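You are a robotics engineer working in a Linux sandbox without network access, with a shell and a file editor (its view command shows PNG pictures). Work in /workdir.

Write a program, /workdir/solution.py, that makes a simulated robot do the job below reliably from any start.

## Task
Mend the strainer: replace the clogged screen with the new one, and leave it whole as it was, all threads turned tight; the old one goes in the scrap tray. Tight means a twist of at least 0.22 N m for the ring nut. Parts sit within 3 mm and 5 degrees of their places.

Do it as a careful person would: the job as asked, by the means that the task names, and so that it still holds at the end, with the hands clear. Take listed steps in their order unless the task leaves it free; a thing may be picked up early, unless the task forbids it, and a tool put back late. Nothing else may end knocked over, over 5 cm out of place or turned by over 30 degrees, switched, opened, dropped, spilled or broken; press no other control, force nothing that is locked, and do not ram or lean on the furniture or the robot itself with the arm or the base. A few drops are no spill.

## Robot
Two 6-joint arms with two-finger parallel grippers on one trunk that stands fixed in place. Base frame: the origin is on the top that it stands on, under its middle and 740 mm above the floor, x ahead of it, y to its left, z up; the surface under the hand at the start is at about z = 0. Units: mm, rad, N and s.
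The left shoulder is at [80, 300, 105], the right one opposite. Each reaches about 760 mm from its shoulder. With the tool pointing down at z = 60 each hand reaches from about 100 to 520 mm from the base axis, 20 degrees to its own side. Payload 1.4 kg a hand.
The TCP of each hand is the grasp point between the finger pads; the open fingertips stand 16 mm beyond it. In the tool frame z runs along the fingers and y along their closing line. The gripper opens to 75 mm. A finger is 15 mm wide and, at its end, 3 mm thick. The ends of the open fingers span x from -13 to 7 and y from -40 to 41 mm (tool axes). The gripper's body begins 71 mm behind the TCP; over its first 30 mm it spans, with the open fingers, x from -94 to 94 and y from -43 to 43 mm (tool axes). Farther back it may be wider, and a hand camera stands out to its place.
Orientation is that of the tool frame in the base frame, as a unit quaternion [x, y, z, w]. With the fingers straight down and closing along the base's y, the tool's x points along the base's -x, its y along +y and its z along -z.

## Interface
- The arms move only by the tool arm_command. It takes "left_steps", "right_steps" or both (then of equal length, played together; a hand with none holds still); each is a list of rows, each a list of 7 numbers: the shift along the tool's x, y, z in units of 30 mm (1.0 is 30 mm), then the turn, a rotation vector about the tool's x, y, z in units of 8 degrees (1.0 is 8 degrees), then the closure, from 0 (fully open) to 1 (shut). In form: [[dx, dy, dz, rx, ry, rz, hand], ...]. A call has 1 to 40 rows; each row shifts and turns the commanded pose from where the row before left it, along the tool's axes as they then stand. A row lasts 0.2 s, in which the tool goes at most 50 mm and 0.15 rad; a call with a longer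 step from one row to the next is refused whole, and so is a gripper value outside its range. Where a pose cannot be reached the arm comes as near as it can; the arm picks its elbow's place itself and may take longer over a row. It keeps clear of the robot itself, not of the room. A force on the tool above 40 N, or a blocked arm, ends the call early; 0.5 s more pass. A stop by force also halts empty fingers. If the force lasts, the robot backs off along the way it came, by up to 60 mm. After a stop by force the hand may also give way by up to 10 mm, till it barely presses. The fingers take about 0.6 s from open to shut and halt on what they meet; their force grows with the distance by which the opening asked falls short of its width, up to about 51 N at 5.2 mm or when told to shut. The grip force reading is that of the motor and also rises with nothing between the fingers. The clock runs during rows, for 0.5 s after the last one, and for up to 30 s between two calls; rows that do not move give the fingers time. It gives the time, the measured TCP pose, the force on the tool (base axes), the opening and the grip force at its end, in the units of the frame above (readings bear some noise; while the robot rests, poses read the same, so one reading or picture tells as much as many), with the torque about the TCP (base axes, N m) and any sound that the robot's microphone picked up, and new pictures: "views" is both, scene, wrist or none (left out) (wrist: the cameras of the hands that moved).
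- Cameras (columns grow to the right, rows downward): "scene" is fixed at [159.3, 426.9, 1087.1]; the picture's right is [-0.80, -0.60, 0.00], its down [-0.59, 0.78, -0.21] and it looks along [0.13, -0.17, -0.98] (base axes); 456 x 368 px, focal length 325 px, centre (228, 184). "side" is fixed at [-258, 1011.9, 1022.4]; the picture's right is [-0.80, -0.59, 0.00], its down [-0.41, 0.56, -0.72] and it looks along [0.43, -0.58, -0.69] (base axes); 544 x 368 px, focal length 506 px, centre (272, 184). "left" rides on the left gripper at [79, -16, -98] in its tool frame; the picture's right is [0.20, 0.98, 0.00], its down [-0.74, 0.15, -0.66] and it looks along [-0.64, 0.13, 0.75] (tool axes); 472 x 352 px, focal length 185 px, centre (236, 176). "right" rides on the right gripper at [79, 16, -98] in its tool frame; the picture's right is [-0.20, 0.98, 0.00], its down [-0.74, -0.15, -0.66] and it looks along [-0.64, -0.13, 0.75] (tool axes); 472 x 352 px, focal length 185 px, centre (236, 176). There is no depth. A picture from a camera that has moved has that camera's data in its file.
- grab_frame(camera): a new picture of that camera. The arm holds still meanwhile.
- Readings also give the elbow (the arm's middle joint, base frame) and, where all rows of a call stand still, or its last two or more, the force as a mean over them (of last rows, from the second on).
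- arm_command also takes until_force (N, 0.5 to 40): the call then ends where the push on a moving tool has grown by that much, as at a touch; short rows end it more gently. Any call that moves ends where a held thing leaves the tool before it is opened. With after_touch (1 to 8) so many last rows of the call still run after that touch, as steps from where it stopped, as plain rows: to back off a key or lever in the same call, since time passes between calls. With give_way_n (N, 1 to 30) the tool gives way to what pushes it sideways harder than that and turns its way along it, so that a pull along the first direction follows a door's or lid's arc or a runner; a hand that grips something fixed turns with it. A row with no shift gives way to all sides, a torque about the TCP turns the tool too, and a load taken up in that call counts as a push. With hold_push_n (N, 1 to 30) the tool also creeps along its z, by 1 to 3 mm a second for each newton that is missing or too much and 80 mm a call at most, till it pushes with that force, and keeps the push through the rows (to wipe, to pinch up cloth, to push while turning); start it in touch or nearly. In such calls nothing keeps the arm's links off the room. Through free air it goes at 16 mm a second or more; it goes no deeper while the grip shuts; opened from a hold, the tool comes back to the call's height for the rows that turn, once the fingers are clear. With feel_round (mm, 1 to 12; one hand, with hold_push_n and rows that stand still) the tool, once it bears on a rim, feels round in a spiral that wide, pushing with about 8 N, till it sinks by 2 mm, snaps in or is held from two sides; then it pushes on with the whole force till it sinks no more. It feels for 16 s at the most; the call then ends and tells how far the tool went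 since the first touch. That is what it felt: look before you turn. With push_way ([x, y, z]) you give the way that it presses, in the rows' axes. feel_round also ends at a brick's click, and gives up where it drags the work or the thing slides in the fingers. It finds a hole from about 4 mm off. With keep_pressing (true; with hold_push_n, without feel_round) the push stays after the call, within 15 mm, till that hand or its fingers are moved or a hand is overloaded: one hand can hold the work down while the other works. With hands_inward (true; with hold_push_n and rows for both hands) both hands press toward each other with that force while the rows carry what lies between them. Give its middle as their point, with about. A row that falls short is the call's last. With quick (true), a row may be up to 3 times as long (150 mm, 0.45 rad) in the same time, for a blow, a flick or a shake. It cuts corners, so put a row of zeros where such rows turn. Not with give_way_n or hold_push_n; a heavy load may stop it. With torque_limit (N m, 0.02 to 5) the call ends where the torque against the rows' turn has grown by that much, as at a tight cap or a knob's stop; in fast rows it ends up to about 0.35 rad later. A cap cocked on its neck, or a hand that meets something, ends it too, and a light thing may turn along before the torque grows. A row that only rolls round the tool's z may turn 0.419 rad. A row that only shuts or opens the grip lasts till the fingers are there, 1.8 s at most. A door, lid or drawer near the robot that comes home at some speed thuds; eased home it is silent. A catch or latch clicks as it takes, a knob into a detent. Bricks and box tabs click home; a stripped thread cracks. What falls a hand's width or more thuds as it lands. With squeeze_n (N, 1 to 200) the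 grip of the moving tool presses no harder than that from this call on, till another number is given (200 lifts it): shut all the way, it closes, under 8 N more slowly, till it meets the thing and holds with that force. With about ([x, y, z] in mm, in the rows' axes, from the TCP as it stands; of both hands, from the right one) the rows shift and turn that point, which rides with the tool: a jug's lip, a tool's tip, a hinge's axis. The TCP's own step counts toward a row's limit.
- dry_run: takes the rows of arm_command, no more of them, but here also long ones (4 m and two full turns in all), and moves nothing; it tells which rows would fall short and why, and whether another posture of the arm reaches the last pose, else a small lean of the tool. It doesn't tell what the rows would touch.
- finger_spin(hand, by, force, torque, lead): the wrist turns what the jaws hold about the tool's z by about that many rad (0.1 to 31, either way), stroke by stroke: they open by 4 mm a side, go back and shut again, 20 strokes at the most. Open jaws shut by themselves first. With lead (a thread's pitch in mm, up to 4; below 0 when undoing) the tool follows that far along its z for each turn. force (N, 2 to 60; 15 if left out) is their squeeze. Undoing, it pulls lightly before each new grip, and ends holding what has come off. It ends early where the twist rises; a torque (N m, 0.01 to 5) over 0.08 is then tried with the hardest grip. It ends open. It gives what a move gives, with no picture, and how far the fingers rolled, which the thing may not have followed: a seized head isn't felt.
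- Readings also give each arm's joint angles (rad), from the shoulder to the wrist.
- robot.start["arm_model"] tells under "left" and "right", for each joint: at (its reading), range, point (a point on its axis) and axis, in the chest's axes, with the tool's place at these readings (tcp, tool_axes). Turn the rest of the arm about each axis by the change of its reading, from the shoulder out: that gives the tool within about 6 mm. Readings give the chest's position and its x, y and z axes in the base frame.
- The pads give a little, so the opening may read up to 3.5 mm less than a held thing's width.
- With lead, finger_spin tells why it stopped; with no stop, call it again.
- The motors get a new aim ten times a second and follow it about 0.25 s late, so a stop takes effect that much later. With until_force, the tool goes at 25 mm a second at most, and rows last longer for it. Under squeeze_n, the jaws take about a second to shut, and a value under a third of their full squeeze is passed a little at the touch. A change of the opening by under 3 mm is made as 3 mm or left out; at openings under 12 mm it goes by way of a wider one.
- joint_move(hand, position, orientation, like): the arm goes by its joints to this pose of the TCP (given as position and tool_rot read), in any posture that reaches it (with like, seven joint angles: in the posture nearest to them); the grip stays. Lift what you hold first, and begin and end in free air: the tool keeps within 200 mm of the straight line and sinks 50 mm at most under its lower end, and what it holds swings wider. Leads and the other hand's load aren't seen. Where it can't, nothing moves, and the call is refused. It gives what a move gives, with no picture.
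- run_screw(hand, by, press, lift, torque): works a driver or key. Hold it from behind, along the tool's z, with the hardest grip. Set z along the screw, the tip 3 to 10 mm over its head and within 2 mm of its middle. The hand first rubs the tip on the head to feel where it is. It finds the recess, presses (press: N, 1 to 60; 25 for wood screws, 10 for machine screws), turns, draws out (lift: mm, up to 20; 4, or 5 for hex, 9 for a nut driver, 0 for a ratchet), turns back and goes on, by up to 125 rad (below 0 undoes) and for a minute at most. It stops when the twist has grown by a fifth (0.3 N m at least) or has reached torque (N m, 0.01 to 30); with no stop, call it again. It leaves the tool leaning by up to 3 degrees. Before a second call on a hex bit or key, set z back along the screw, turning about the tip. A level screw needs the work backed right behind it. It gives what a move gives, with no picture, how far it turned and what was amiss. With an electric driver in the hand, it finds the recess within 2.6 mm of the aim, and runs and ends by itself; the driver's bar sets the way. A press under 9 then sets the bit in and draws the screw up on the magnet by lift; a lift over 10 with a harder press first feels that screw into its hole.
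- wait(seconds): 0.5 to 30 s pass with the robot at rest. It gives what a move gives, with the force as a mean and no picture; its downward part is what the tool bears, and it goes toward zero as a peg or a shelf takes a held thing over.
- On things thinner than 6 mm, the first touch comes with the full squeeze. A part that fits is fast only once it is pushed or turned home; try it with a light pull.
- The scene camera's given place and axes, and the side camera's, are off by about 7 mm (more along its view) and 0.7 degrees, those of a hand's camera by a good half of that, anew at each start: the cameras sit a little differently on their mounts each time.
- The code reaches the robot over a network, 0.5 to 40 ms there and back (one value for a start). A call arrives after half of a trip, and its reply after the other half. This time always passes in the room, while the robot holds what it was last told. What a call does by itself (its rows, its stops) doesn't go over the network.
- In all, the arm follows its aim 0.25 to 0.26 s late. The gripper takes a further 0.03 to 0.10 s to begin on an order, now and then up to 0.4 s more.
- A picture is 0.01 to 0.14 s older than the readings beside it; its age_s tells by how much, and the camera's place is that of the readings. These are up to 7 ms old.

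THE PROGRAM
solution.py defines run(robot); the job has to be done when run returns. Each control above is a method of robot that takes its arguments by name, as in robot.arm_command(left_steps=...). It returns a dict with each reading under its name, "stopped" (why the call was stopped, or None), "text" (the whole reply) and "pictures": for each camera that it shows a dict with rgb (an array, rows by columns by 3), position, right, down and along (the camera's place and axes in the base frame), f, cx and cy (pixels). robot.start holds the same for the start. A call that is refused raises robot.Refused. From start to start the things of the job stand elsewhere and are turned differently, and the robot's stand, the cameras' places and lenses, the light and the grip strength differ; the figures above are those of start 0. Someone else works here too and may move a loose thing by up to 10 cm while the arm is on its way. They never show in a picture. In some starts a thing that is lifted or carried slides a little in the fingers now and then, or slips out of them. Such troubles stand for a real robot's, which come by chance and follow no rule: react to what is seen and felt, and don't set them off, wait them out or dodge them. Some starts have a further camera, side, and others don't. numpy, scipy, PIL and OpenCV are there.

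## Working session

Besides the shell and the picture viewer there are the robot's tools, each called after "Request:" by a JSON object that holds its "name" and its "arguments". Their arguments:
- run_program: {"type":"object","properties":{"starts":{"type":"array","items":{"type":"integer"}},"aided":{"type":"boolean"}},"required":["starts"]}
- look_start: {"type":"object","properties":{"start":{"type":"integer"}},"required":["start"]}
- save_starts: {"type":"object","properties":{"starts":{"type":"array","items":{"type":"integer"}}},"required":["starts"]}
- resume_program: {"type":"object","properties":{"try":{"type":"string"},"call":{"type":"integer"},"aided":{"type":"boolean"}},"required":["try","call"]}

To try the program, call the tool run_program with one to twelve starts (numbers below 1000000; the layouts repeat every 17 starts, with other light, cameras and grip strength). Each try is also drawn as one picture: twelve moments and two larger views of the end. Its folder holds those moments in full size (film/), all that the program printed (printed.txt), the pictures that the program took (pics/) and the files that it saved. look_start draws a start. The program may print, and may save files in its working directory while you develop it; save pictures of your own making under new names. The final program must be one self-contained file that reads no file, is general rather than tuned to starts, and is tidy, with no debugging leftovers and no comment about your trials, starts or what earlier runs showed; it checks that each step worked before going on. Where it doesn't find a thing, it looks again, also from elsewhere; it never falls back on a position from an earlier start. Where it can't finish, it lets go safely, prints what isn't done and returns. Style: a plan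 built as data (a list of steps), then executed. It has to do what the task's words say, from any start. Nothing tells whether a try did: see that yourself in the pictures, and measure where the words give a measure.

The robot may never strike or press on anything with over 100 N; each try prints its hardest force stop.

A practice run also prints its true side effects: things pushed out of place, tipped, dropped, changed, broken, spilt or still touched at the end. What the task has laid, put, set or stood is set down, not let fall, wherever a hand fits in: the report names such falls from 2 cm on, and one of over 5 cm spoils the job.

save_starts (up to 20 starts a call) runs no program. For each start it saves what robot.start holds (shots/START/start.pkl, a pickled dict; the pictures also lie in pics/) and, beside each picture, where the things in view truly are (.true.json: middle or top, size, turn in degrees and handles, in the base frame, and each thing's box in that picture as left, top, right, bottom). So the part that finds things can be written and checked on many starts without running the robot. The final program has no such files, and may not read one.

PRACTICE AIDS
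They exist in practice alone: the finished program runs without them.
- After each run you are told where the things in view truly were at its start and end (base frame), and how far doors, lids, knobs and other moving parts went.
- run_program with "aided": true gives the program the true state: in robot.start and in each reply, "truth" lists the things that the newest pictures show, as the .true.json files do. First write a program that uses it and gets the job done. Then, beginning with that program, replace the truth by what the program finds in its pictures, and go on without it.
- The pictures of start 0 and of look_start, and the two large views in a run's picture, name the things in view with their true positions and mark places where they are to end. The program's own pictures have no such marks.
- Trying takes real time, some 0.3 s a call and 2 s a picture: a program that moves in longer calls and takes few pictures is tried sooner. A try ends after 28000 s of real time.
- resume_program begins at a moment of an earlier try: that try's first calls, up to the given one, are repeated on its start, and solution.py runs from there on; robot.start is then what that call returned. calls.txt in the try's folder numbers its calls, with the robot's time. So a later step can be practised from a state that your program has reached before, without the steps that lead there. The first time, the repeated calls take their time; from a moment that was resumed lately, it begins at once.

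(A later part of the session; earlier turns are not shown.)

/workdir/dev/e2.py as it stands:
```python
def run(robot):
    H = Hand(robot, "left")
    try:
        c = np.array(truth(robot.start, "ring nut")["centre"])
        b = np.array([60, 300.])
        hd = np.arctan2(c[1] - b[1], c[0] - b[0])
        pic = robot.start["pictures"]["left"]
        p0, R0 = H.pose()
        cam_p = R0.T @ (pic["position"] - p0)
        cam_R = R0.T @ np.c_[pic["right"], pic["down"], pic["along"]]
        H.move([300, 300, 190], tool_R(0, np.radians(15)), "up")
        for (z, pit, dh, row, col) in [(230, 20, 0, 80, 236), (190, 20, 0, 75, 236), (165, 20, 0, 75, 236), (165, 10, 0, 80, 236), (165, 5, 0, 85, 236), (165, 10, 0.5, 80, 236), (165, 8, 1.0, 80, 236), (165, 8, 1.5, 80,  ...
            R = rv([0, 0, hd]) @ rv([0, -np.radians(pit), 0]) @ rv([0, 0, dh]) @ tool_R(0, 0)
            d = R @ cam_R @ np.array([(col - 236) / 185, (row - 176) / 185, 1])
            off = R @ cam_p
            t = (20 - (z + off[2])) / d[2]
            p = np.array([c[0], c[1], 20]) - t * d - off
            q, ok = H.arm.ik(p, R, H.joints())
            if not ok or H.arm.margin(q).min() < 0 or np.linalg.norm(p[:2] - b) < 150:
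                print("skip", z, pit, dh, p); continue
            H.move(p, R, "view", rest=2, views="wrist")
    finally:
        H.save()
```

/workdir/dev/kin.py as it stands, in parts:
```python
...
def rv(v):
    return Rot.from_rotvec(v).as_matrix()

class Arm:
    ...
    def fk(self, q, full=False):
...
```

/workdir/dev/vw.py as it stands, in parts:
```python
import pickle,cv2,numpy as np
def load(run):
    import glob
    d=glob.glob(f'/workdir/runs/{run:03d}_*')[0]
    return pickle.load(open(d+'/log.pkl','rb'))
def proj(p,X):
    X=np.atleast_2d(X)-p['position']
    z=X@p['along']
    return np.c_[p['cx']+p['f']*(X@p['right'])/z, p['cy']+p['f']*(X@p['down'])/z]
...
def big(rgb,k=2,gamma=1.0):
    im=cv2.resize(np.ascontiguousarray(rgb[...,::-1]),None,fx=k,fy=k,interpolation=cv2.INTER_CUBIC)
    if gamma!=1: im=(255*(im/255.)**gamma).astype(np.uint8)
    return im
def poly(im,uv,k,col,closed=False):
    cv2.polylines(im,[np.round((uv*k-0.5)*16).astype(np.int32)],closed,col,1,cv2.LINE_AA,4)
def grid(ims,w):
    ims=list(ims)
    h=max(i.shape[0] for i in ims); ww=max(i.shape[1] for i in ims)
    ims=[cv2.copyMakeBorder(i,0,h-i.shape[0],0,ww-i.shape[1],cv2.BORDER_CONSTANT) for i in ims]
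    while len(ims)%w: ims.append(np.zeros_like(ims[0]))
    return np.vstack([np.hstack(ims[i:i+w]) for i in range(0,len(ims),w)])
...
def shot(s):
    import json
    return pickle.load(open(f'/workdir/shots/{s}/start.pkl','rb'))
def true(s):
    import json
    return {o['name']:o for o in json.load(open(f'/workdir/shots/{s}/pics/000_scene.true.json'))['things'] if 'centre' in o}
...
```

```bash
cd /workdir/dev; python3 - <<'EOF'
import re
s=open('vw.py').read()
s=s.replace("def load(run):","def load(run,start='*'):").replace("{run:03d}_*'","{run:03d}_start{start}'")
open('vw.py','w').write(s)
EOF
cat > fit0.py <<'EOF'
import sys; sys.path.insert(0,'/workdir/dev')
from vw import *
from kin import *
from scipy.ndimage import map_coordinates, gaussian_filter
from scipy.optimize import least_squares
G=dict(L=85.,W=47.,H=6.,RO=28.5,RI=21.,ZT=72.)
def pr(R,t,p,X):
    Y=(X-t)@R
    return np.c_[p['cx']+p['f']*Y[:,0]/Y[:,2],p['cy']+p['f']*Y[:,1]/Y[:,2]]
def samp(im,uv):
    uv=uv.astype(np.float32)-0.5
    return cv2.remap(im,uv[...,0].reshape(len(uv),-1),uv[...,1].reshape(len(uv),-1),cv2.INTER_LINEAR,borderMode=cv2.BORDER_CONSTANT,borderValue=[np.nan]*4)
def blocked(X,t):
    s=np.linspace(0.02,1,60)[:,None,None]
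    P=X+s*(t-X)*np.clip((135-X[:,2])/(t[2]-X[:,2]),0,1)[:,None]
    r=np.hypot(P[...,0],P[...,1])
    a=((r<32)&(P[...,2]<74)&(X[:,2]<40))|((r<23)&(P[...,2]<131)&(P[...,2]>76))
    b=(np.abs(P[...,0])<84)&(np.hypot(P[...,1],P[...,2]-27)<np.where(np.abs(P[...,0])<52,19,12))&(X[:,2]<40)
    return (a|b).any(0)
def edges(t,G):
    L,W,H=G['L'],G['W'],G['H']; P=[];N=[];K=[]
    for n,a,b in [((1,0),L,W),((-1,0),L,W),((0,1),W,L),((0,-1),W,L)]:
        n=np.array([*n,0.]); e=np.array([-n[1],n[0],0])
        s=np.linspace(-1,1,int(b/2.5))*(b-4)
        z=0 if t@n>a else H
        P.append(n*a+s[:,None]*e+[0,0,z]); N.append(np.tile(n,(len(s),1))); K+= [0]*len(s)
    a=np.linspace(0,2*np.pi,72,endpoint=False); n=np.c_[np.cos(a),np.sin(a),0*a]
    near=n@t>G['RO']
    P.append(n*G['RO']+np.outer(np.where(near,52,G['ZT']),[0,0,1])); N.append(n); K+=[1]*72
    return np.vstack(P),np.vstack(N),np.array(K)
def feats(rgb):
    im=rgb.astype(np.float32); s=im.sum(2)+20
    return im,(im[...,0]-im[...,2])/s,(im[...,0]-im[...,1])/s
def normals(R,t,p,P,N):
    T=np.cross([0,0,1],N); u=pr(R,t,p,P); d=pr(R,t,p,P+T)-u; n=np.c_[d[:,1],-d[:,0]]; n/=np.linalg.norm(n,axis=1)[:,None]
    o=pr(R,t,p,P+N+np.outer((P[:,2]<1)|(np.abs(P[:,2]-52)<1),[0,0,-1])*0.0)-u
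    return u,n*np.sign((n*o).sum(1))[:,None]
def coarse(p,R,t):
    im,warm,red=feats(p['rgb'])
    P,N,K=edges(t,G); v=~blocked(P,t); P,N,K=P[v],N[v],K[v]
    F=[gaussian_filter(np.clip(warm,-0.05,0.22)*(im.sum(2)>150)+0.13*(im.sum(2)<=150),1.2),-gaussian_filter(np.clip(red,0.1,0.25),1.2)]
    best=(-1e9,)
    for rz in np.radians(np.arange(-8,8.1,2)):
      for rx in np.radians(np.arange(-10,10.1,0.7)):
        for ry in np.radians(np.arange(-10,10.1,0.7)):
            R1=R@rv([rx,ry,rz]); u,n=normals(R1,t,p,P,N); sc=0
            for k in (0,1):
                m=K==k
                a=samp(F[k].astype(np.float32),np.stack([u[m]+3*n[m],u[m]-3*n[m]],1))
                sc+=np.nansum(np.clip(a[:,0]-a[:,1],-0.08,0.08))
            if sc>best[0]: best=(sc,R1)
    return best[1]
def measure(p,R,t,G,reach):
    im,warm,red=feats(p['rgb'])
    P,N,K=edges(t,G); idx=np.where(~blocked(P,t))[0]; u,n=normals(R,t,p,P[idx],N[idx])
    s=np.arange(-reach-3,reach+3.01,0.25)
    uv=u[:,None]+s[None,:,None]*n[:,None]
    C=samp(im,uv); S=C.sum(2)+20
    f=np.where((K[idx]==0)[:,None],(C[...,0]-C[...,2])/S,-(C[...,0]-C[...,1])/S)
    g=f[:,16:]-f[:,:-16]; g=np.nan_to_num(g,nan=-1); g[:,:4]=-1; g[:,-4:]=-1
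    j=g.argmax(1); out=[]
    for i in range(len(idx)):
        if g[i,j[i]]<0.04: continue
        c=C[i,j[i]-2:j[i]+19]
        if np.isnan(c).any(): continue
        if K[idx[i]]==0 and min(c[0].sum(),c[-1].sum())<130: continue
        a,b=c[:2].mean(0),c[-2:].mean(0)
        w=b-a
        if K[idx[i]]==0:
            # chroma direction: blind to the brightness of the outside colour
            w=w-b*(w@b)/(b@b)
        else:
            w=w-a*(w@a)/(a@a)
        x=np.clip((c-a)@w/((b-a)@w),0,1)
        off=s[j[i]-2]+0.25*((1-x).sum()-0.5)
        out.append((idx[i],*(u[i]+off*n[i]),*n[i]))
    return np.array(out)
def resid(R,t,p,G,M,t0=None):
    P,N,K=edges(t if t0 is None else t0,G)
    return ((pr(R,t,p,P[M[:,0].astype(int)])-M[:,1:3])*M[:,3:5]).sum(1)
def refine(p,R,t,G,reaches=(6,4,2,2)):
    for reach in reaches:
        M=measure(p,R,t,G,reach)
        P,N,K=edges(t,G); X=P[M[:,0].astype(int)]
        f=lambda x: np.r_[((pr(R@rv(x[:3]/200),t+x[3:],p,X)-M[:,1:3])*M[:,3:5]).sum(1),x*0.02]
        r=least_squares(f,np.zeros(6),loss='cauchy',f_scale=0.25*reach)
        R,t=R@rv(r.x[:3]/200),t+r.x[3:]
    return R,t,M,r.fun[:-6]
if __name__=='__main__':
    out={}
    for s in [2,4,5,9,7,8]:
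        st,log=load(3,s); o=true(s)['ring nut']; Rw=rv([0,0,np.radians(o['yaw'])]); tw=np.array([*o['centre'][:2],0.])
        dR=None; out[s]=[]
        for tag,cp,cR,r in log:
            if tag!='view': continue
            p=r['pictures']['left']; R0=Rw.T@Rot.from_matrix(np.c_[p['right'],p['down'],p['along']]).as_matrix(); t0=Rw.T@(p['position']-tw)
            if dR is None:
                R=coarse(p,R0,t0); t=t0
            else: R=R0@dR; t=t0+R0@dt
            R,t,M,res=refine(p,R,t,G,(9,6,4,2,2))
            if dR is None or np.std(res)<0.6: dR=R0.T@R; dt=R0.T@(t-t0)
            out[s].append((r,R,t,M,Rw,tw))
            Rt=Rot.from_quat(r['left_tool_rot']).as_matrix(); E=Rw@R@R0.T@Rw.T
            pt=np.array(r['left_position']); ptrue=Rw@t+tw+E@(pt-p['position'])
            if s in (2,5): print(s,len(M),res.std().round(2),'rot(tool)',np.degrees(Rt.T@Rot.from_matrix(E).as_rotvec()).round(1),'tcp err',(ptrue-pt).round(1),np.round(r['left_joint angles'],2)[[0,1,3,4,5,6]])
    pickle.dump(out,open('fit0.pkl','wb'))
EOF
time python3 fit0.py
```

```text
2 124 0.65 rot(tool) [-3.6  6.2  2.1] tcp err [ 16.9   1.1 -11.3] [ 0.92 -0.19  1.56  1.42  1.57  0.  ]
2 112 0.74 rot(tool) [-3.7  6.2  2.3] tcp err [ 14.4   1.3 -13.6] [ 0.91 -0.12  1.66  1.25  1.57 -0.01]
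2 109 0.81 rot(tool) [-3.6  6.   2.1] tcp err [ 13.5   3.4 -14.9] [ 0.91 -0.08  1.73  1.14  1.57 -0.01]
2 103 0.81 rot(tool) [-3.6  4.4  2.3] tcp err [ 13.    5.8 -16.7] [ 0.91  0.16  1.48  1.33  1.57 -0.01]
2 104 0.89 rot(tool) [-3.8  3.9  2.3] tcp err [ 12.1   5.9 -16.9] [ 0.91  0.28  1.34  1.44  1.57 -0.01]
2 113 0.44 rot(tool) [-5.4  2.7  2.6] tcp err [ 11.3   7.3 -15. ] [0.82 0.14 1.51 1.32 1.56 0.39]
2 107 0.67 rot(tool) [-5.4  0.2  2.8] tcp err [ 10.    9.6 -16.9] [0.74 0.12 1.54 1.35 1.55 0.82]
2 93 0.68 rot(tool) [-4.8 -2.6  3.1] tcp err [  7.9  10.6 -18.6] [0.69 0.01 1.67 1.34 1.54 1.26]
2 103 0.81 rot(tool) [-3.6  4.4  2.3] tcp err [ 13.2   6.5 -16.6] [ 0.91  0.16  1.48  1.33  1.57 -0.  ]
2 108 0.76 rot(tool) [-2.1  6.7  1.7] tcp err [ 11.4   3.5 -14. ] [ 1.01  0.15  1.5   1.32  1.58 -0.4 ]
2 103 0.56 rot(tool) [0.6 8.4 3.3] tcp err [  9.2   0.2 -16.7] [ 1.09  0.13  1.52  1.35  1.59 -0.82]
2 92 0.69 rot(tool) [3.  6.6 3.6] tcp err [  7.3   3.9 -14.3] [ 1.15  0.03  1.65  1.34  1.6  -1.26]
2 103 0.95 rot(tool) [-6.7 10.8  2.5] tcp err [  2.8 -11.3   1.7] [ 0.51  0.17  1.47  1.35  1.5  -0.41]
2 105 0.49 rot(tool) [-3.6  3.9  2.7] tcp err [ 18.5   9.4 -14.3] [1.23 0.35 1.24 1.39 1.61 0.3 ]
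2 123 1.02 rot(tool) [-3.5  7.3  2.1] tcp err [17.8 -2.2 -6.3] [ 0.93 -0.51  1.8   1.32  1.58  0.01]
2 113 0.66 rot(tool) [-4.1  5.8  2.7] tcp err [ 12.6   2.7 -12. ] [ 0.91 -0.12  1.69  1.24  1.57 -0.01]
5 126 0.42 rot(tool) [0.9 3.4 0.4] tcp err [10.1  0.6  1. ] [0.71 0.06 1.33 1.4  1.57 0.  ]
5 118 0.46 rot(tool) [0.9 3.  0.7] tcp err [ 6.9  0.9 -1.4] [ 0.7   0.14  1.4   1.25  1.57 -0.01]
5 111 0.54 rot(tool) [1.  3.  0.5] tcp err [ 6.4  2.3 -2.2] [ 0.7   0.18  1.46  1.15  1.57 -0.02]
5 108 0.62 rot(tool) [1.4 2.  0.4] tcp err [ 6.9  4.1 -4.8] [ 0.7   0.45  1.09  1.42  1.57 -0.01]
5 119 0.49 rot(tool) [0.  2.3 0.9] tcp err [ 4.3  4.2 -2.8] [0.62 0.43 1.14 1.41 1.56 0.4 ]
5 114 0.67 rot(tool) [-0.4  2.   1.1] tcp err [ 2.1  6.1 -3.2] [0.56 0.39 1.2  1.42 1.55 0.84]
5 101 0.71 rot(tool) [-1.6  0.6  1. ] tcp err [-0.7  4.5 -5.4] [0.52 0.26 1.38 1.37 1.54 1.31]
5 107 0.49 rot(tool) [0.9 2.  0.3] tcp err [ 6.5  4.1 -3.6] [ 0.7   0.46  1.07  1.43  1.57 -0.01]
5 105 0.65 rot(tool) [ 1.7  1.4 -0.1] tcp err [ 6.6  2.4 -4.8] [ 0.78  0.45  1.1   1.42  1.58 -0.42]
5 96 0.82 rot(tool) [ 0.7 -0.5  0.7] tcp err [ 2.2  0.8 -8.8] [ 0.84  0.42  1.16  1.43  1.59 -0.86]
5 106 0.83 rot(tool) [1.5 0.5 1.2] tcp err [ 0.5 -1.5 -8.5] [ 0.89  0.3   1.32  1.39  1.59 -1.31]
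5 109 0.95 rot(tool) [-4.8  4.6  2.8] tcp err [  1.6 -14.6  14.9] [ 0.37  0.44  1.1   1.43  1.52 -0.34]
5 127 0.57 rot(tool) [0.1 4.1 0.4] tcp err [ 7.1 -2.1  7.6] [ 0.7  -0.27  1.67  1.23  1.56 -0.  ]
5 119 0.43 rot(tool) [1.1 3.1 0.5] tcp err [ 7.1  1.2 -1.1] [ 0.7   0.14  1.42  1.23  1.56 -0.01]
real	0m15.734s
user	0m15.621s
sys	0m0.231s
```

```bash
cd /workdir/dev; cat > fit1.py <<'EOF'
from fit0 import *
import fit0
from scipy.sparse import lil_matrix
out=pickle.load(open('fit0.pkl','rb'))
def pr2(R,t,p,X):
    Y=(X-t)@R; x=Y[:,:2]/Y[:,2:]; r2=(x**2).sum(1)[:,None]
    return np.array([p['cx'],p['cy']])+p['f']*x*(1+p.get('k1',0)*r2)
fit0.pr=pr2
ims=[]
for s in out:
    V=[list(v) for v in out[s]]
    G=dict(fit0.G); k1=0; fs=1
    for it in range(3):
        def unpack(x):
            g=dict(G); g['W']=G['W']+x[0]; g['H']=G['H']+x[1]; g['RO']=G['RO']+x[2]; return g,k1+x[3]/100,fs+x[4]/100
        def f(x):
            g,k,ff=unpack(x); rs=[]
            for i,(r,R,t,M,Rw,tw) in enumerate(V):
                p=dict(r['pictures']['left']); p['k1']=k; p['f']*=ff; y=x[5+6*i:11+6*i]
                # keep the sample count fixed
                P,N,K=edges(t,G); P2=P.copy()
                m=K==0; P2[m,1]*=g['W']/G['W']; P2[m,2]*=g['H']/G['H']; P2[~m,:2]*=g['RO']/G['RO']
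                rs.append(((pr2(R@rv(y[:3]/200),t+y[3:],p,P2[M[:,0].astype(int)])-M[:,1:3])*M[:,3:5]).sum(1))
            return np.concatenate(rs)
        n=sum(len(v[3]) for v in V); S=lil_matrix((n,5+6*len(V))); S[:,:5]=1; a=0
        for i,v in enumerate(V): S[a:a+len(v[3]),5+6*i:11+6*i]=1; a+=len(v[3])
        r=least_squares(f,np.zeros(5+6*len(V)),jac_sparsity=S,loss='cauchy',f_scale=0.5,max_nfev=40)
        G,k1,fs=unpack(r.x)
        for i,v in enumerate(V):
            y=r.x[5+6*i:11+6*i]; p=dict(v[0]['pictures']['left']); p['k1']=k1; p['f']*=fs
            v[1],v[2],v[3],res=refine(p,v[1]@rv(y[:3]/200),v[2]+y[3:],G,(4,2))
            if it==2 and i in (4,12) and s in (2,5,9):
                im=big(p['rgb'][:190],4,0.8); P,N,K=edges(v[2],G); u=pr2(v[1],v[2],p,P[v[3][:,0].astype(int)])
                for a,m,e in zip(u,v[3],res):
                    poly(im,np.array([a,a-e*m[3:5]*5]),4,(0,255,0)); cv2.circle(im,tuple((a*4).astype(int)),1,(255,0,0))
                c=int(np.clip(u[:,0].mean()*4-350,0,472*4-700)); ims.append(im[:640,c:c+700])
    print(s,G,round(k1,4),round(fs,4),np.median(np.abs(r.fun)),r.fun.std())
cv2.imwrite('/workdir/view/a.png',grid(ims[:4],2))
EOF
time python3 fit1.py
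```

```text
2 {'L': 85.0, 'W': np.float64(47.95745606310124), 'H': np.float64(5.6609822953116415), 'RO': np.float64(28.69803753926089), 'RI': 21.0, 'ZT': 72.0} -0.0017 0.9928 0.1891634583924962 0.6959846118225225
4 {'L': 85.0, 'W': np.float64(47.58038882015618), 'H': np.float64(5.81736380495285), 'RO': np.float64(28.619522268555293), 'RI': 21.0, 'ZT': 72.0} -0.0045 0.9979 0.17581394827810892 0.6315741887412919
5 {'L': 85.0, 'W': np.float64(47.843491523790306), 'H': np.float64(6.054082904101797), 'RO': np.float64(28.560238954021965), 'RI': 21.0, 'ZT': 72.0} -0.0051 0.9956 0.1872576995591656 0.5533536818081203
9 {'L': 85.0, 'W': np.float64(47.51350466224915), 'H': np.float64(6.428134314000231), 'RO': np.float64(28.47323484073536), 'RI': 21.0, 'ZT': 72.0} -0.0021 0.9947 0.18899032069566915 0.5477755374578145
7 {'L': 85.0, 'W': np.float64(47.44991301661899), 'H': np.float64(6.429546216052839), 'RO': np.float64(28.463590877472047), 'RI': 21.0, 'ZT': 72.0} -0.0023 0.9958 0.1983381738634024 0.5675754169675866
8 {'L': 85.0, 'W': np.float64(47.33406512930309), 'H': np.float64(6.398801347934355), 'RO': np.float64(28.434923266831213), 'RI': 21.0, 'ZT': 72.0} -0.0002 0.9956 0.19075336774080254 0.5534796958917338
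real	0m37.800s
user	0m37.129s
sys	0m0.397s
```

View /workdir/view/a.png

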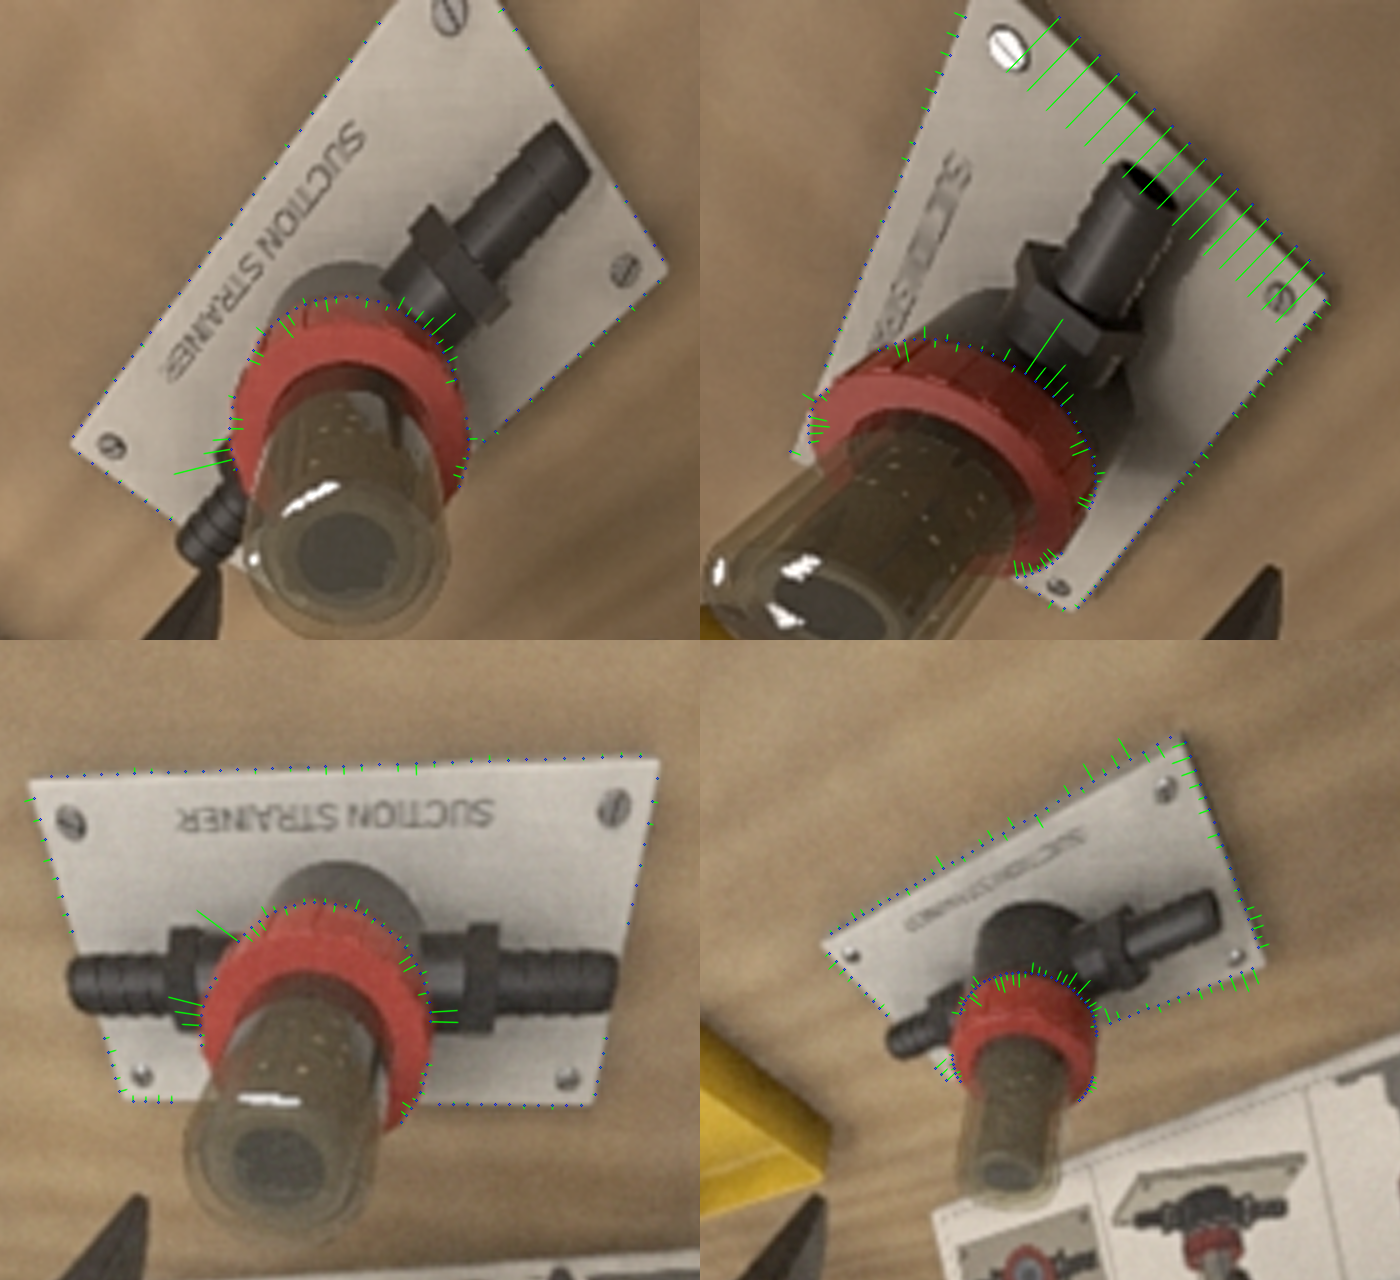

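```bash
cd /workdir/dev; cat > fit2.py <<'EOF'
from fit0 import *
import fit0
from scipy.special import ndtr
G=dict(L=85.,W=47.5,H=6.,RO=28.5,RI=21.,ZT=72.)
def edges2(t):
    P,N,K=edges(t,G); P[K==0,2]=6; return P,N,K
def measure2(p,R,t,reach):
    im=p['rgb'].astype(np.float32)
    P,N,K=edges2(t); idx=np.where(~blocked(P,t))[0]; P,N,K=P[idx],N[idx],K[idx]; u,n=normals(R,t,p,P,N)
    wd=np.where(K==0,np.maximum(0,((pr(R,t,p,P-[0,0,6])-u)*n).sum(1)),0)
    out=[]
    offs=np.arange(-reach,reach+.01,0.2)
    for i in range(len(P)):
        s=np.arange(-3,wd[i]+3.01,0.5)
        T=np.array([-n[i,1],n[i,0]])
        C=sum(samp(im,u[i]+k*T+(offs[:,None]+s[None])[...,None]*n[i]) for k in (-1,0,1))/3
        ok=~np.isnan(C).any((1,2))
        if ok.sum()<5: continue
        C=np.nan_to_num(C)
        a,b=C[:,:3].mean(1),C[:,-3:].mean(1)
        S1,S2=ndtr(s/0.9),ndtr((s-wd[i])/0.9)
        r=C-a[:,None]*(1-S1)[None,:,None]-b[:,None]*S2[None,:,None]
        m=a[:,None]*(S1-S2)[None,:,None]
        k=np.clip((r*m).sum((1,2))/((m*m).sum((1,2))+1e-6),0.05,1.1)
        e=((r-k[:,None,None]*m)**2).sum((1,2))
        v=((C-C.mean(1)[:,None])**2).sum((1,2))
        sa,sb=a.sum(1)+20,b.sum(1)+20
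        if K[i]==0: good=((b[:,0]-b[:,2])/sb-(a[:,0]-a[:,2])/sa>0.04)&(sa>200)&(sb>110)
        else: good=((a[:,0]-a[:,1])/sa-(b[:,0]-b[:,1])/sb>0.08)
        sc=np.where(ok&good,(e+30*len(s))/(v+1),9); j=sc.argmin()
        if sc[j]>0.35 or j in (0,len(offs)-1) or sc[j-1]>8 or sc[j+1]>8: continue
        d=0.5*(sc[j-1]-sc[j+1])/(sc[j-1]-2*sc[j]+sc[j+1]+1e-9)
        out.append((*P[i],*(u[i]+(offs[j]+0.2*d)*n[i]),*n[i],K[i]))
    return np.array(out)
def refine2(p,R,t,reaches=(5,3,2)):
    for reach in reaches:
        M=measure2(p,R,t,reach); w=np.where(M[:,7]==0,1,0.6)
        f=lambda x: np.r_[w*((pr(R@rv(x[:3]/200),t+x[3:],p,M[:,:3])-M[:,3:5])*M[:,5:7]).sum(1),x*0.005]
        r=least_squares(f,np.zeros(6),loss='cauchy',f_scale=0.2*reach)
        R,t=R@rv(r.x[:3]/200),t+r.x[3:]
    return R,t,M,r.fun[:-6]
if __name__=='__main__':
    out=pickle.load(open('fit0.pkl','rb'))
    for s in out:
        V=[]
        for r,R,t,M,Rw,tw in out[s]:
            R,t,M,res=refine2(r['pictures']['left'],R,t); V.append((r,R,t,M,Rw,tw))
            print('%d/%d %.2f %.2f|'%((M[:,7]==0).sum(),(M[:,7]==1).sum(),res[M[:,7]==0].std(),res[M[:,7]==1].std()),end='')
        print(); out[s]=V
    pickle.dump(out,open('fit2.pkl','wb'))
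EOF
time python3 fit2.py
cat > fit3.py <<'EOF'
from fit2 import *
out=pickle.load(open('fit2.pkl','rb'))
np.set_printoptions(suppress=True,linewidth=200,precision=2)
def torque(A,q):
    p,R,pts,axs=A.fk(q,True)
    ms=[(1.0,(pts[1]+pts[2])/2,1),(0.9,(pts[2]+pts[3])/2,2),(0.4,pts[4],3),(0.4,pts[5],4),(0.6,p+R@[-40,0,-90],5)]
    tau=np.zeros(6)
    for m,c,j in ms:
        for i in range(j+1): tau[i]+=np.cross((c-pts[i])/1000,[0,0,-9.81*m])@axs[i]
    return tau
for mode in ['off+cam','off+cam+flex','off+cam+flex+base','off+cam+flex+base+scale']:
  print(mode)
  for s in out:
    st,log=load(3,s); A=Arm(st,'left'); V=out[s]
    def model(x,r):
        q=np.array(r['left_joint angles'])[A.keep]; p=r['pictures']['left']
        p0,R0=A.fk(q); dq=x[:6].copy()
        if 'flex' in mode: dq+=x[12:18]*torque(A,q)
        if 'scale' in mode: dq+=x[24:30]*(q-np.array([0,0.2,1.5,1.3,1.57,0]))
        p1,R1=A.fk(q+np.radians(dq)); E=R1@R0.T
        Rc=Rot.from_matrix(np.c_[p['right'],p['down'],p['along']]).as_matrix()
        t=p1+E@(p['position']-p0)+R1@x[9:12]; Rc=E@Rc@rv(np.radians(x[6:9]))
        if 'base' in mode:
            B=rv(np.radians(x[18:21])); t=B@(t-A.pt[0])+A.pt[0]+x[21:24]; Rc=B@Rc
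        return Rc,t
    sig=np.r_[[3]*6,[.4]*3,[4]*3,[1]*6,[.5]*3,[3]*3,[1]*6]
    def f(x,det=False):
        rs=[]
        for r,R,t,M,Rw,tw in V:
            Rc,tc=model(x,r)
            # error as a pose of the strainer as seen from the camera
            E=Rc@(Rw@R).T; c=tw+[0,0,60]
            rs.append(np.r_[np.degrees(Rot.from_matrix(E).as_rotvec())/0.3,(E@(c-(Rw@t+tw))+tc-c)/0.7])
        if det: return np.array(rs)*[.3,.3,.3,.7,.7,.7]
        return np.r_[np.ravel(rs),x/sig]
    r=least_squares(f,np.zeros(30)); x=r.x
    print(s,'rms',f(x,True).std(0),'off',x[:6],'cam',x[6:12],*(('flex',x[13:18]) if 'flex' in mode else ()),*(('\n    base',x[18:24],x[24:]) if 'base' in mode else ()))
EOF
time python3 fit3.py
```

```text
74/45 0.41 0.31|65/45 0.44 0.32|61/44 0.38 0.35|58/40 0.48 0.50|61/40 0.28 0.39|67/42 0.31 0.35|63/42 0.27 0.30|55/39 0.26 0.29|60/40 0.34 0.50|67/40 0.50 0.38|73/38 0.30 0.35|58/42 0.31 0.26|76/42 0.69 0.33|52/45 0.56 0.27|75/43 0.73 0.32|68/45 0.45 0.33|
66/46 0.66 0.27|56/42 0.62 0.28|52/43 0.66 0.27|54/41 0.29 0.25|59/41 0.47 0.38|76/41 0.32 0.23|75/43 0.24 0.24|62/42 0.27 0.33|55/43 0.30 0.27|47/34 0.12 0.33|40/36 0.15 0.29|63/30 0.38 0.34|73/40 0.73 0.34|55/47 0.26 0.25|60/45 0.51 0.25|59/44 0.65 0.26|
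76/46 0.66 0.25|70/46 0.65 0.24|65/46 0.42 0.32|62/43 0.34 0.36|75/43 0.25 0.25|69/43 0.26 0.29|63/38 0.28 0.35|61/43 0.31 0.35|58/41 0.31 0.42|52/43 0.13 0.38|63/37 0.37 0.36|70/45 0.88 0.40|74/47 0.60 0.29|70/45 0.56 0.27|
72/47 0.63 0.24|55/46 0.60 0.22|48/46 0.61 0.26|64/41 0.40 0.29|66/42 0.27 0.31|76/43 0.46 0.29|69/43 0.24 0.32|66/43 0.24 0.33|65/43 0.44 0.31|53/45 0.30 0.31|44/39 0.13 0.35|44/36 0.11 0.36|58/46 0.59 0.25|67/46 0.32 0.31|75/46 0.32 0.31|60/47 0.68 0.24|
71/46 0.81 0.28|66/45 0.83 0.30|75/45 0.22 0.27|76/45 0.29 0.23|76/43 0.23 0.28|72/44 0.20 0.28|60/41 0.43 0.33|54/39 0.12 0.43|77/43 0.30 0.24|63/44 0.27 0.38|57/40 0.32 0.26|52/39 0.11 0.35|74/46 0.66 0.27|80/47 0.67 0.28|64/46 0.44 0.27|
66/46 0.18 0.25|72/46 0.20 0.23|64/45 0.21 0.27|72/45 0.54 0.21|59/44 0.30 0.22|53/43 0.29 0.29|55/40 0.12 0.37|71/45 0.40 0.24|76/42 0.51 0.31|59/41 0.30 0.34|52/43 0.31 0.37|77/45 0.32 0.33|72/46 0.62 0.36|64/48 0.26 0.23|73/47 0.19 0.27|
off+cam
2 rms [0.36 0.7  0.32 1.08 2.18 1.94] off [ 0.24  2.64 -1.48  2.6   4.35 -2.12] cam [ 1.27 -0.16 -0.08 -7.15  0.1   7.69]
4 rms [0.57 0.69 0.36 1.22 0.86 2.58] off [ 2.27  0.18  0.49 -2.07  2.21  3.44] cam [ 0.44  0.13  0.18 -0.99 -3.28 -4.5 ]
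5 rms [0.29 0.55 0.29 0.78 1.33 0.95] off [-0.95  1.43 -0.99  1.3  -1.21 -1.54] cam [ 0.33  0.25  0.23 -3.63  1.42 -1.76]
9 rms [0.71 0.75 0.43 0.89 1.65 3.1 ] off [ 0.9  -0.55  2.67 -4.17 -1.35  4.85] cam [ 0.14 -0.09 -0.26 -0.07  3.27 -7.09]
7 rms [0.4  0.49 0.22 0.59 1.35 1.4 ] off [-0.97  1.24 -1.15  1.44 -0.76  2.37] cam [ 0.52  0.31  0.23 -4.62 -0.77  4.5 ]
8 rms [0.56 0.47 0.3  0.69 0.48 1.42] off [ 0.66  0.36 -0.57 -0.09 -0.09 -0.9 ] cam [ 0.29 -0.02  0.06 -0.97 -1.79 -1.6 ]
off+cam+flex
2 rms [0.36 0.69 0.32 0.92 2.05 1.48] off [ 0.28  4.05 -5.4   3.73  4.36 -2.05] cam [ 0.92 -0.21 -0.12 -6.19  0.1  11.32] flex [-0.18  0.54 -0.04 -3.08 -0.01]
4 rms [0.72 0.7  0.35 1.06 1.07 1.46] off [ 2.31 -2.1  -0.17 -1.95  2.23  3.46] cam [ 0.81  0.21  0.23 -2.93 -3.39 -0.28] flex [0.29 0.1  0.84 0.72 0.02]
5 rms [0.27 0.5  0.29 0.86 1.17 0.91] off [-0.97  1.08 -3.2   2.14 -1.2  -1.57] cam [ 0.28  0.24  0.22 -4.    1.49  3.51] flex [ 0.04  0.22  0.66 -1.49  0.03]
9 rms [0.8  0.8  0.41 0.66 1.69 1.44] off [ 0.87 -3.65  3.5  -4.09 -1.37  4.83] cam [ 0.72  0.05 -0.14 -2.59  3.05 -2.03] flex [ 0.39 -0.18  0.95  3.42  0.05]
7 rms [0.38 0.46 0.23 0.49 1.3  1.27] off [-0.96  2.   -2.79  1.7  -0.74  2.37] cam [ 0.41  0.28  0.2  -4.36 -0.7   5.48] flex [-0.16  0.27  0.04 -1.64  0.04]
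8 rms [0.55 0.46 0.29 0.64 0.61 1.13] off [ 0.66 -0.82 -1.05 -0.11 -0.09 -0.9 ] cam [ 0.48  0.01  0.09 -1.93 -1.8   0.89] flex [0.11 0.09 0.52 0.82 0.05]
off+cam+flex+base
2 rms [0.37 0.54 0.39 0.73 0.81 1.05] off [ 0.81 -0.44 -1.18  2.77  3.29 -1.43] cam [ 1.   -0.21 -0.18 -6.97  1.73  8.42] flex [ 0.05  0.3   0.34 -1.05 -0.01] 
    base [ 1.74 -0.52 -0.02 11.24 -2.39  0.35] [0. 0. 0. 0. 0. 0.]
4 rms [0.5  0.66 0.35 0.84 0.51 1.37] off [ 0.7  -1.01 -2.37 -1.86  1.85  2.11] cam [ 0.92  0.13  0.18 -2.74 -3.72  5.98] flex [ 0.16  0.28  1.   -0.91  0.01] 
    base [  0.66   0.2   -0.02 -10.36   0.76   5.49] [0. 0. 0. 0. 0. 0.]
5 rms [0.31 0.51 0.3  0.79 0.83 0.88] off [-0.61 -0.67 -0.92  1.38 -1.26 -1.26] cam [ 0.24  0.26  0.22 -3.99  1.68  6.84] flex [ 0.14  0.07  1.12 -0.93  0.03] 
    base [0.18 0.07 0.02 3.94 0.22 4.57] [0. 0. 0. 0. 0. 0.]
9 rms [0.47 0.62 0.38 0.64 0.57 1.19] off [-0.94 -1.81 -1.45 -3.22 -2.17  3.38] cam [ 0.98 -0.01 -0.18 -2.56  3.06  5.92] flex [0.13 0.23 0.68 0.04 0.03] 
    base [  1.49   0.75   0.03 -13.96   2.22   4.96] [0. 0. 0. 0. 0. 0.]
7 rms [0.29 0.35 0.23 0.5  0.61 1.13] off [-1.13 -1.14  2.01 -0.12 -1.39  2.3 ] cam [ 0.54  0.23  0.15 -5.23  0.21  1.58] flex [-0.01 -0.08  0.6  -0.28  0.04] 
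    base [ 1.16  0.62  0.03  5.43 -0.48  4.13] [0. 0. 0. 0. 0. 0.]
8 rms [0.42 0.36 0.26 0.65 0.44 1.05] off [-0.08 -1.66 -1.09 -0.56 -0.6  -1.43] cam [ 0.6  -0.02  0.07 -2.09 -1.59  3.04] flex [ 0.08  0.11  0.64 -0.05  0.04] 
    base [ 1.24  0.72  0.   -4.17 -0.2   4.42] [0. 0. 0. 0. 0. 0.]
off+cam+flex+base+scale
2 rms [0.31 0.49 0.39 0.46 0.55 1.02] off [ 2.63  1.16 -1.74  1.98  3.28 -1.31] cam [ 1.05 -0.2  -0.17 -7.74  2.02  3.25] flex [-0.05  0.35  0.01 -0.28 -0.01] 
    base [ 1.82 -0.51 -0.07  8.05  3.16 -0.51] [-1.94 -0.5  -0.12  0.13  0.21  0.36]
4 rms [0.4  0.58 0.41 0.59 0.47 1.29] off [ 2.21  0.68 -2.75 -1.94  1.83  2.19] cam [ 0.98  0.15  0.19 -3.34 -3.58  3.19] flex [ 0.05  0.15  0.57 -0.03 -0.01] 
    base [  0.74   0.21  -0.06 -13.39   5.66   4.14] [-1.63 -0.3   0.08 -0.5  -0.05  0.2 ]
5 rms [0.24 0.39 0.3  0.49 0.58 0.73] off [ 0.93  1.57 -1.3   1.85 -1.39 -1.12] cam [ 0.31  0.27  0.21 -5.05  2.08  2.97] flex [ 0.02 -0.21  0.46 -0.01  0.  ] 
    base [ 0.43  0.13 -0.03 -0.97  5.45  2.39] [-2.17 -0.47 -0.1  -1.37  0.11  0.18]
9 rms [0.42 0.57 0.42 0.5  0.49 1.19] off [-0.32 -0.56 -1.81 -3.01 -2.16  3.41] cam [ 0.99 -0.01 -0.18 -2.8   3.1   4.83] flex [ 0.03  0.15  0.47  0.47 -0.  ] 
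    base [  1.47   0.71   0.01 -16.14   4.08   3.57] [-0.89 -0.1  -0.38 -0.84 -0.55 -0.03]
7 rms [0.27 0.32 0.23 0.39 0.53 1.12] off [-0.68  0.26  1.43  0.   -1.39  2.37] cam [ 0.54  0.23  0.15 -5.33  0.25  0.89] flex [-0.15 -0.12  0.4   0.11 -0.  ] 
    base [1.17 0.62 0.02 2.28 1.08 2.91] [-1.03  0.11 -0.21 -0.53  0.1  -0.02]
8 rms [0.38 0.3  0.28 0.48 0.39 1.01] off [ 0.56 -0.73 -0.53 -0.19 -0.6  -1.36] cam [ 0.63 -0.01  0.07 -2.29 -1.51  1.49] flex [ 0.07 -0.19  0.24  0.47 -0.  ] 
    base [ 1.23  0.68 -0.02 -6.3   2.01  3.27] [-0.89 -0.61 -0.08 -1.12 -0.53 -0.1 ]
real	0m9.201s
user	0m8.897s
sys	0m0.217s

real	1m13.840s
user	1m13.388s
sys	0m0.165s
```

```bash
cd /workdir/dev; python3 - <<'EOF'
from fit2 import *
out=pickle.load(open('fit2.pkl','rb'))
ims=[]
for s,i in [(7,0),(7,1),(5,11),(2,14)]:
    r,R,t,M,Rw,tw=out[s][i]; p=r['pictures']['left']; k=6
    u=pr(R,t,p,M[:,:3]); res=((u-M[:,3:5])*M[:,5:7]).sum(1)
    im=big(p['rgb'],k,0.8)
    for a,m,e in zip(u,M,res):
        poly(im,np.array([a,a-e*m[5:7]*3]),k,(0,255,0)); cv2.circle(im,tuple((a*k).astype(int)),1,(255,0,0))
    c=(u.mean(0)*k-[380,280]).astype(int).clip(0); ims.append(im[c[1]:c[1]+520,c[0]:c[0]+760])
cv2.imwrite('/workdir/view/a.png',grid(ims,2))
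EOF
```

```text
(no output)
```

View /workdir/view/a.png

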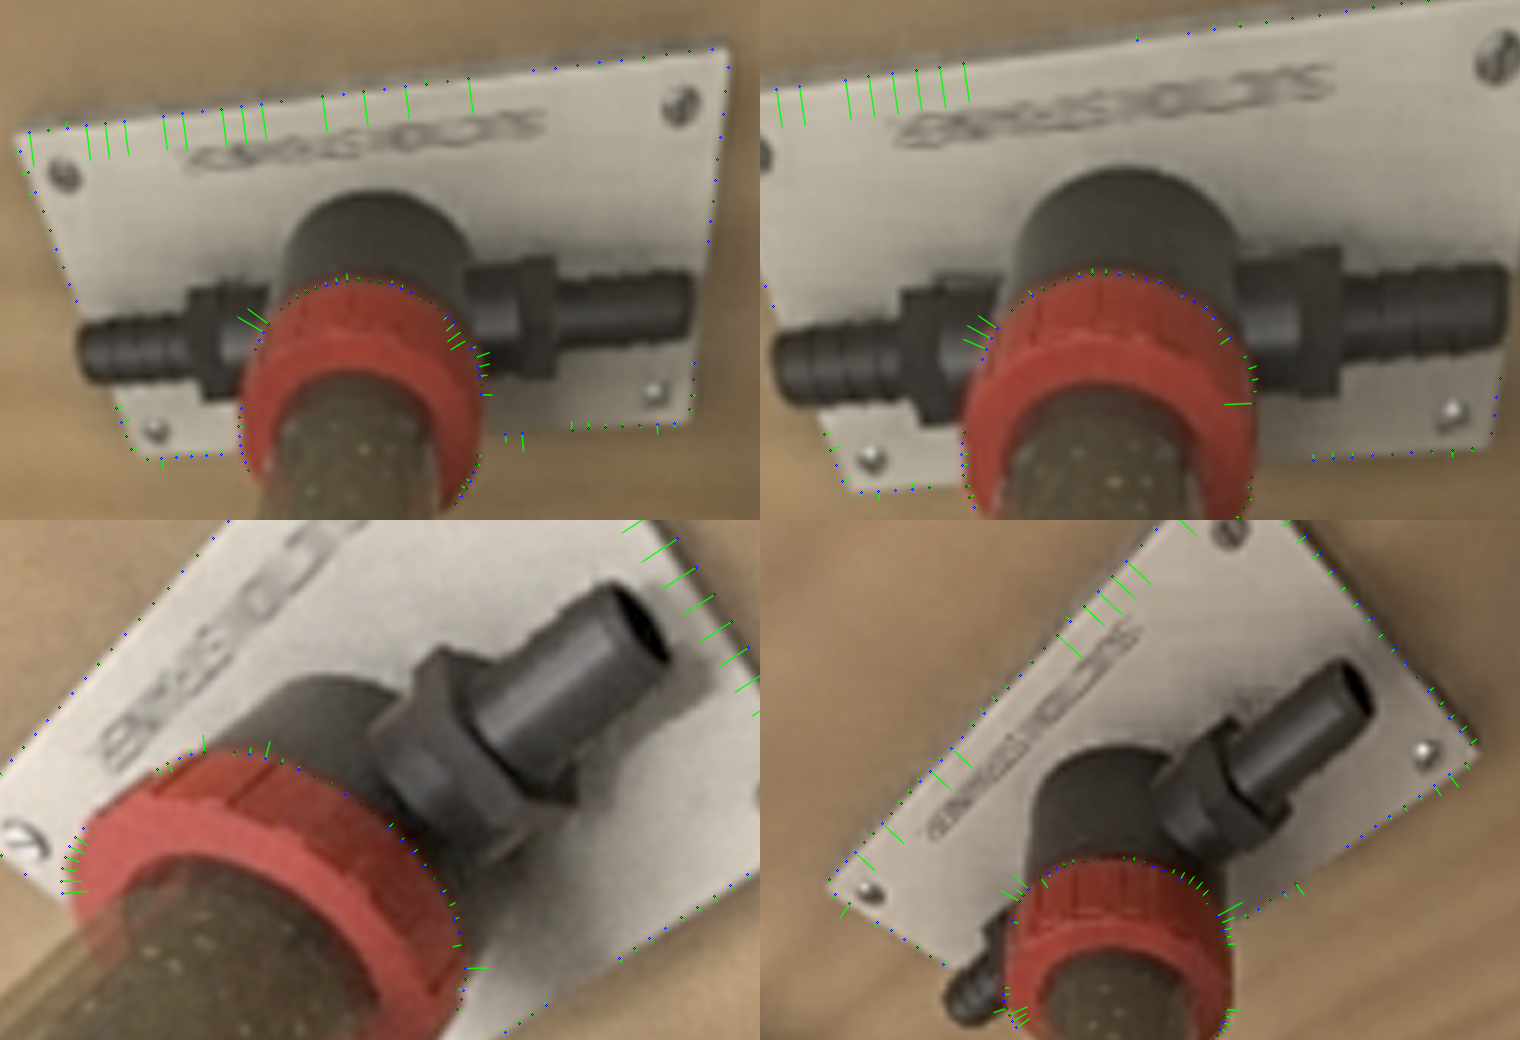

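```bash
cd /workdir/dev; python3 - <<'EOF'
from vw import *
from kin import *
np.set_printoptions(suppress=True,linewidth=200,precision=2)
ims=[]
for s in range(17):
    d=shot(s); p=d['pictures']['left']; R=Rot.from_quat(d['left_tool_rot']).as_matrix(); t=np.array(d['left_position'])
    cR=R.T@np.c_[p['right'],p['down'],p['along']]
    if s==0: c0=cR
    tips=np.array([[0,-38.5,16],[0,38.5,16],[0,-37.5,0],[0,37.5,0]])@R.T+t
    uv=proj(p,tips)
    if s<8: print(s,R.T@(p['position']-t),np.degrees(Rot.from_matrix(c0.T@cR).as_rotvec()),uv[:2].ravel(),d['left_finger_gap'])
    if s<6:
        im=big(p['rgb'],3,0.55)
        for a in uv: cv2.circle(im,tuple((a*3).astype(int)),2,(0,255,0))
        ims.append(im[360:900,330:1080])
cv2.imwrite('/workdir/view/a.png',grid(ims,2))
EOF
```

```text
0 [ 79.48 -16.79 -98.13] [-0. -0.  0.] [184.38 149.33 284.42 166.29] 74.9
1 [ 79.55 -16.15 -98.13] [-0.15  0.01 -0.06] [183.46 148.7  283.59 165.81] 75.1
2 [ 77.98 -15.19 -97.87] [0.08 0.   0.1 ] [182.05 147.76 283.22 164.85] 75.1
3 [ 78.56 -15.55 -98.08] [-0.06  0.04 -0.05] [182.52 147.75 283.24 165.  ] 74.9
4 [ 77.79 -15.9  -98.37] [ 0.01 -0.1   0.06] [183.58 147.1  284.42 164.23] 75.0
5 [ 78.58 -17.39 -97.96] [-0.04 -0.02  0.13] [185.2  148.55 285.65 165.41] 75.0
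6 [ 78.88 -17.29 -97.76] [-0.18  0.06  0.05] [184.76 148.48 285.21 165.47] 75.0
7 [ 78.85 -15.25 -97.92] [-0.04 -0.02 -0.11] [182.3  148.14 283.01 165.46] 75.0
```

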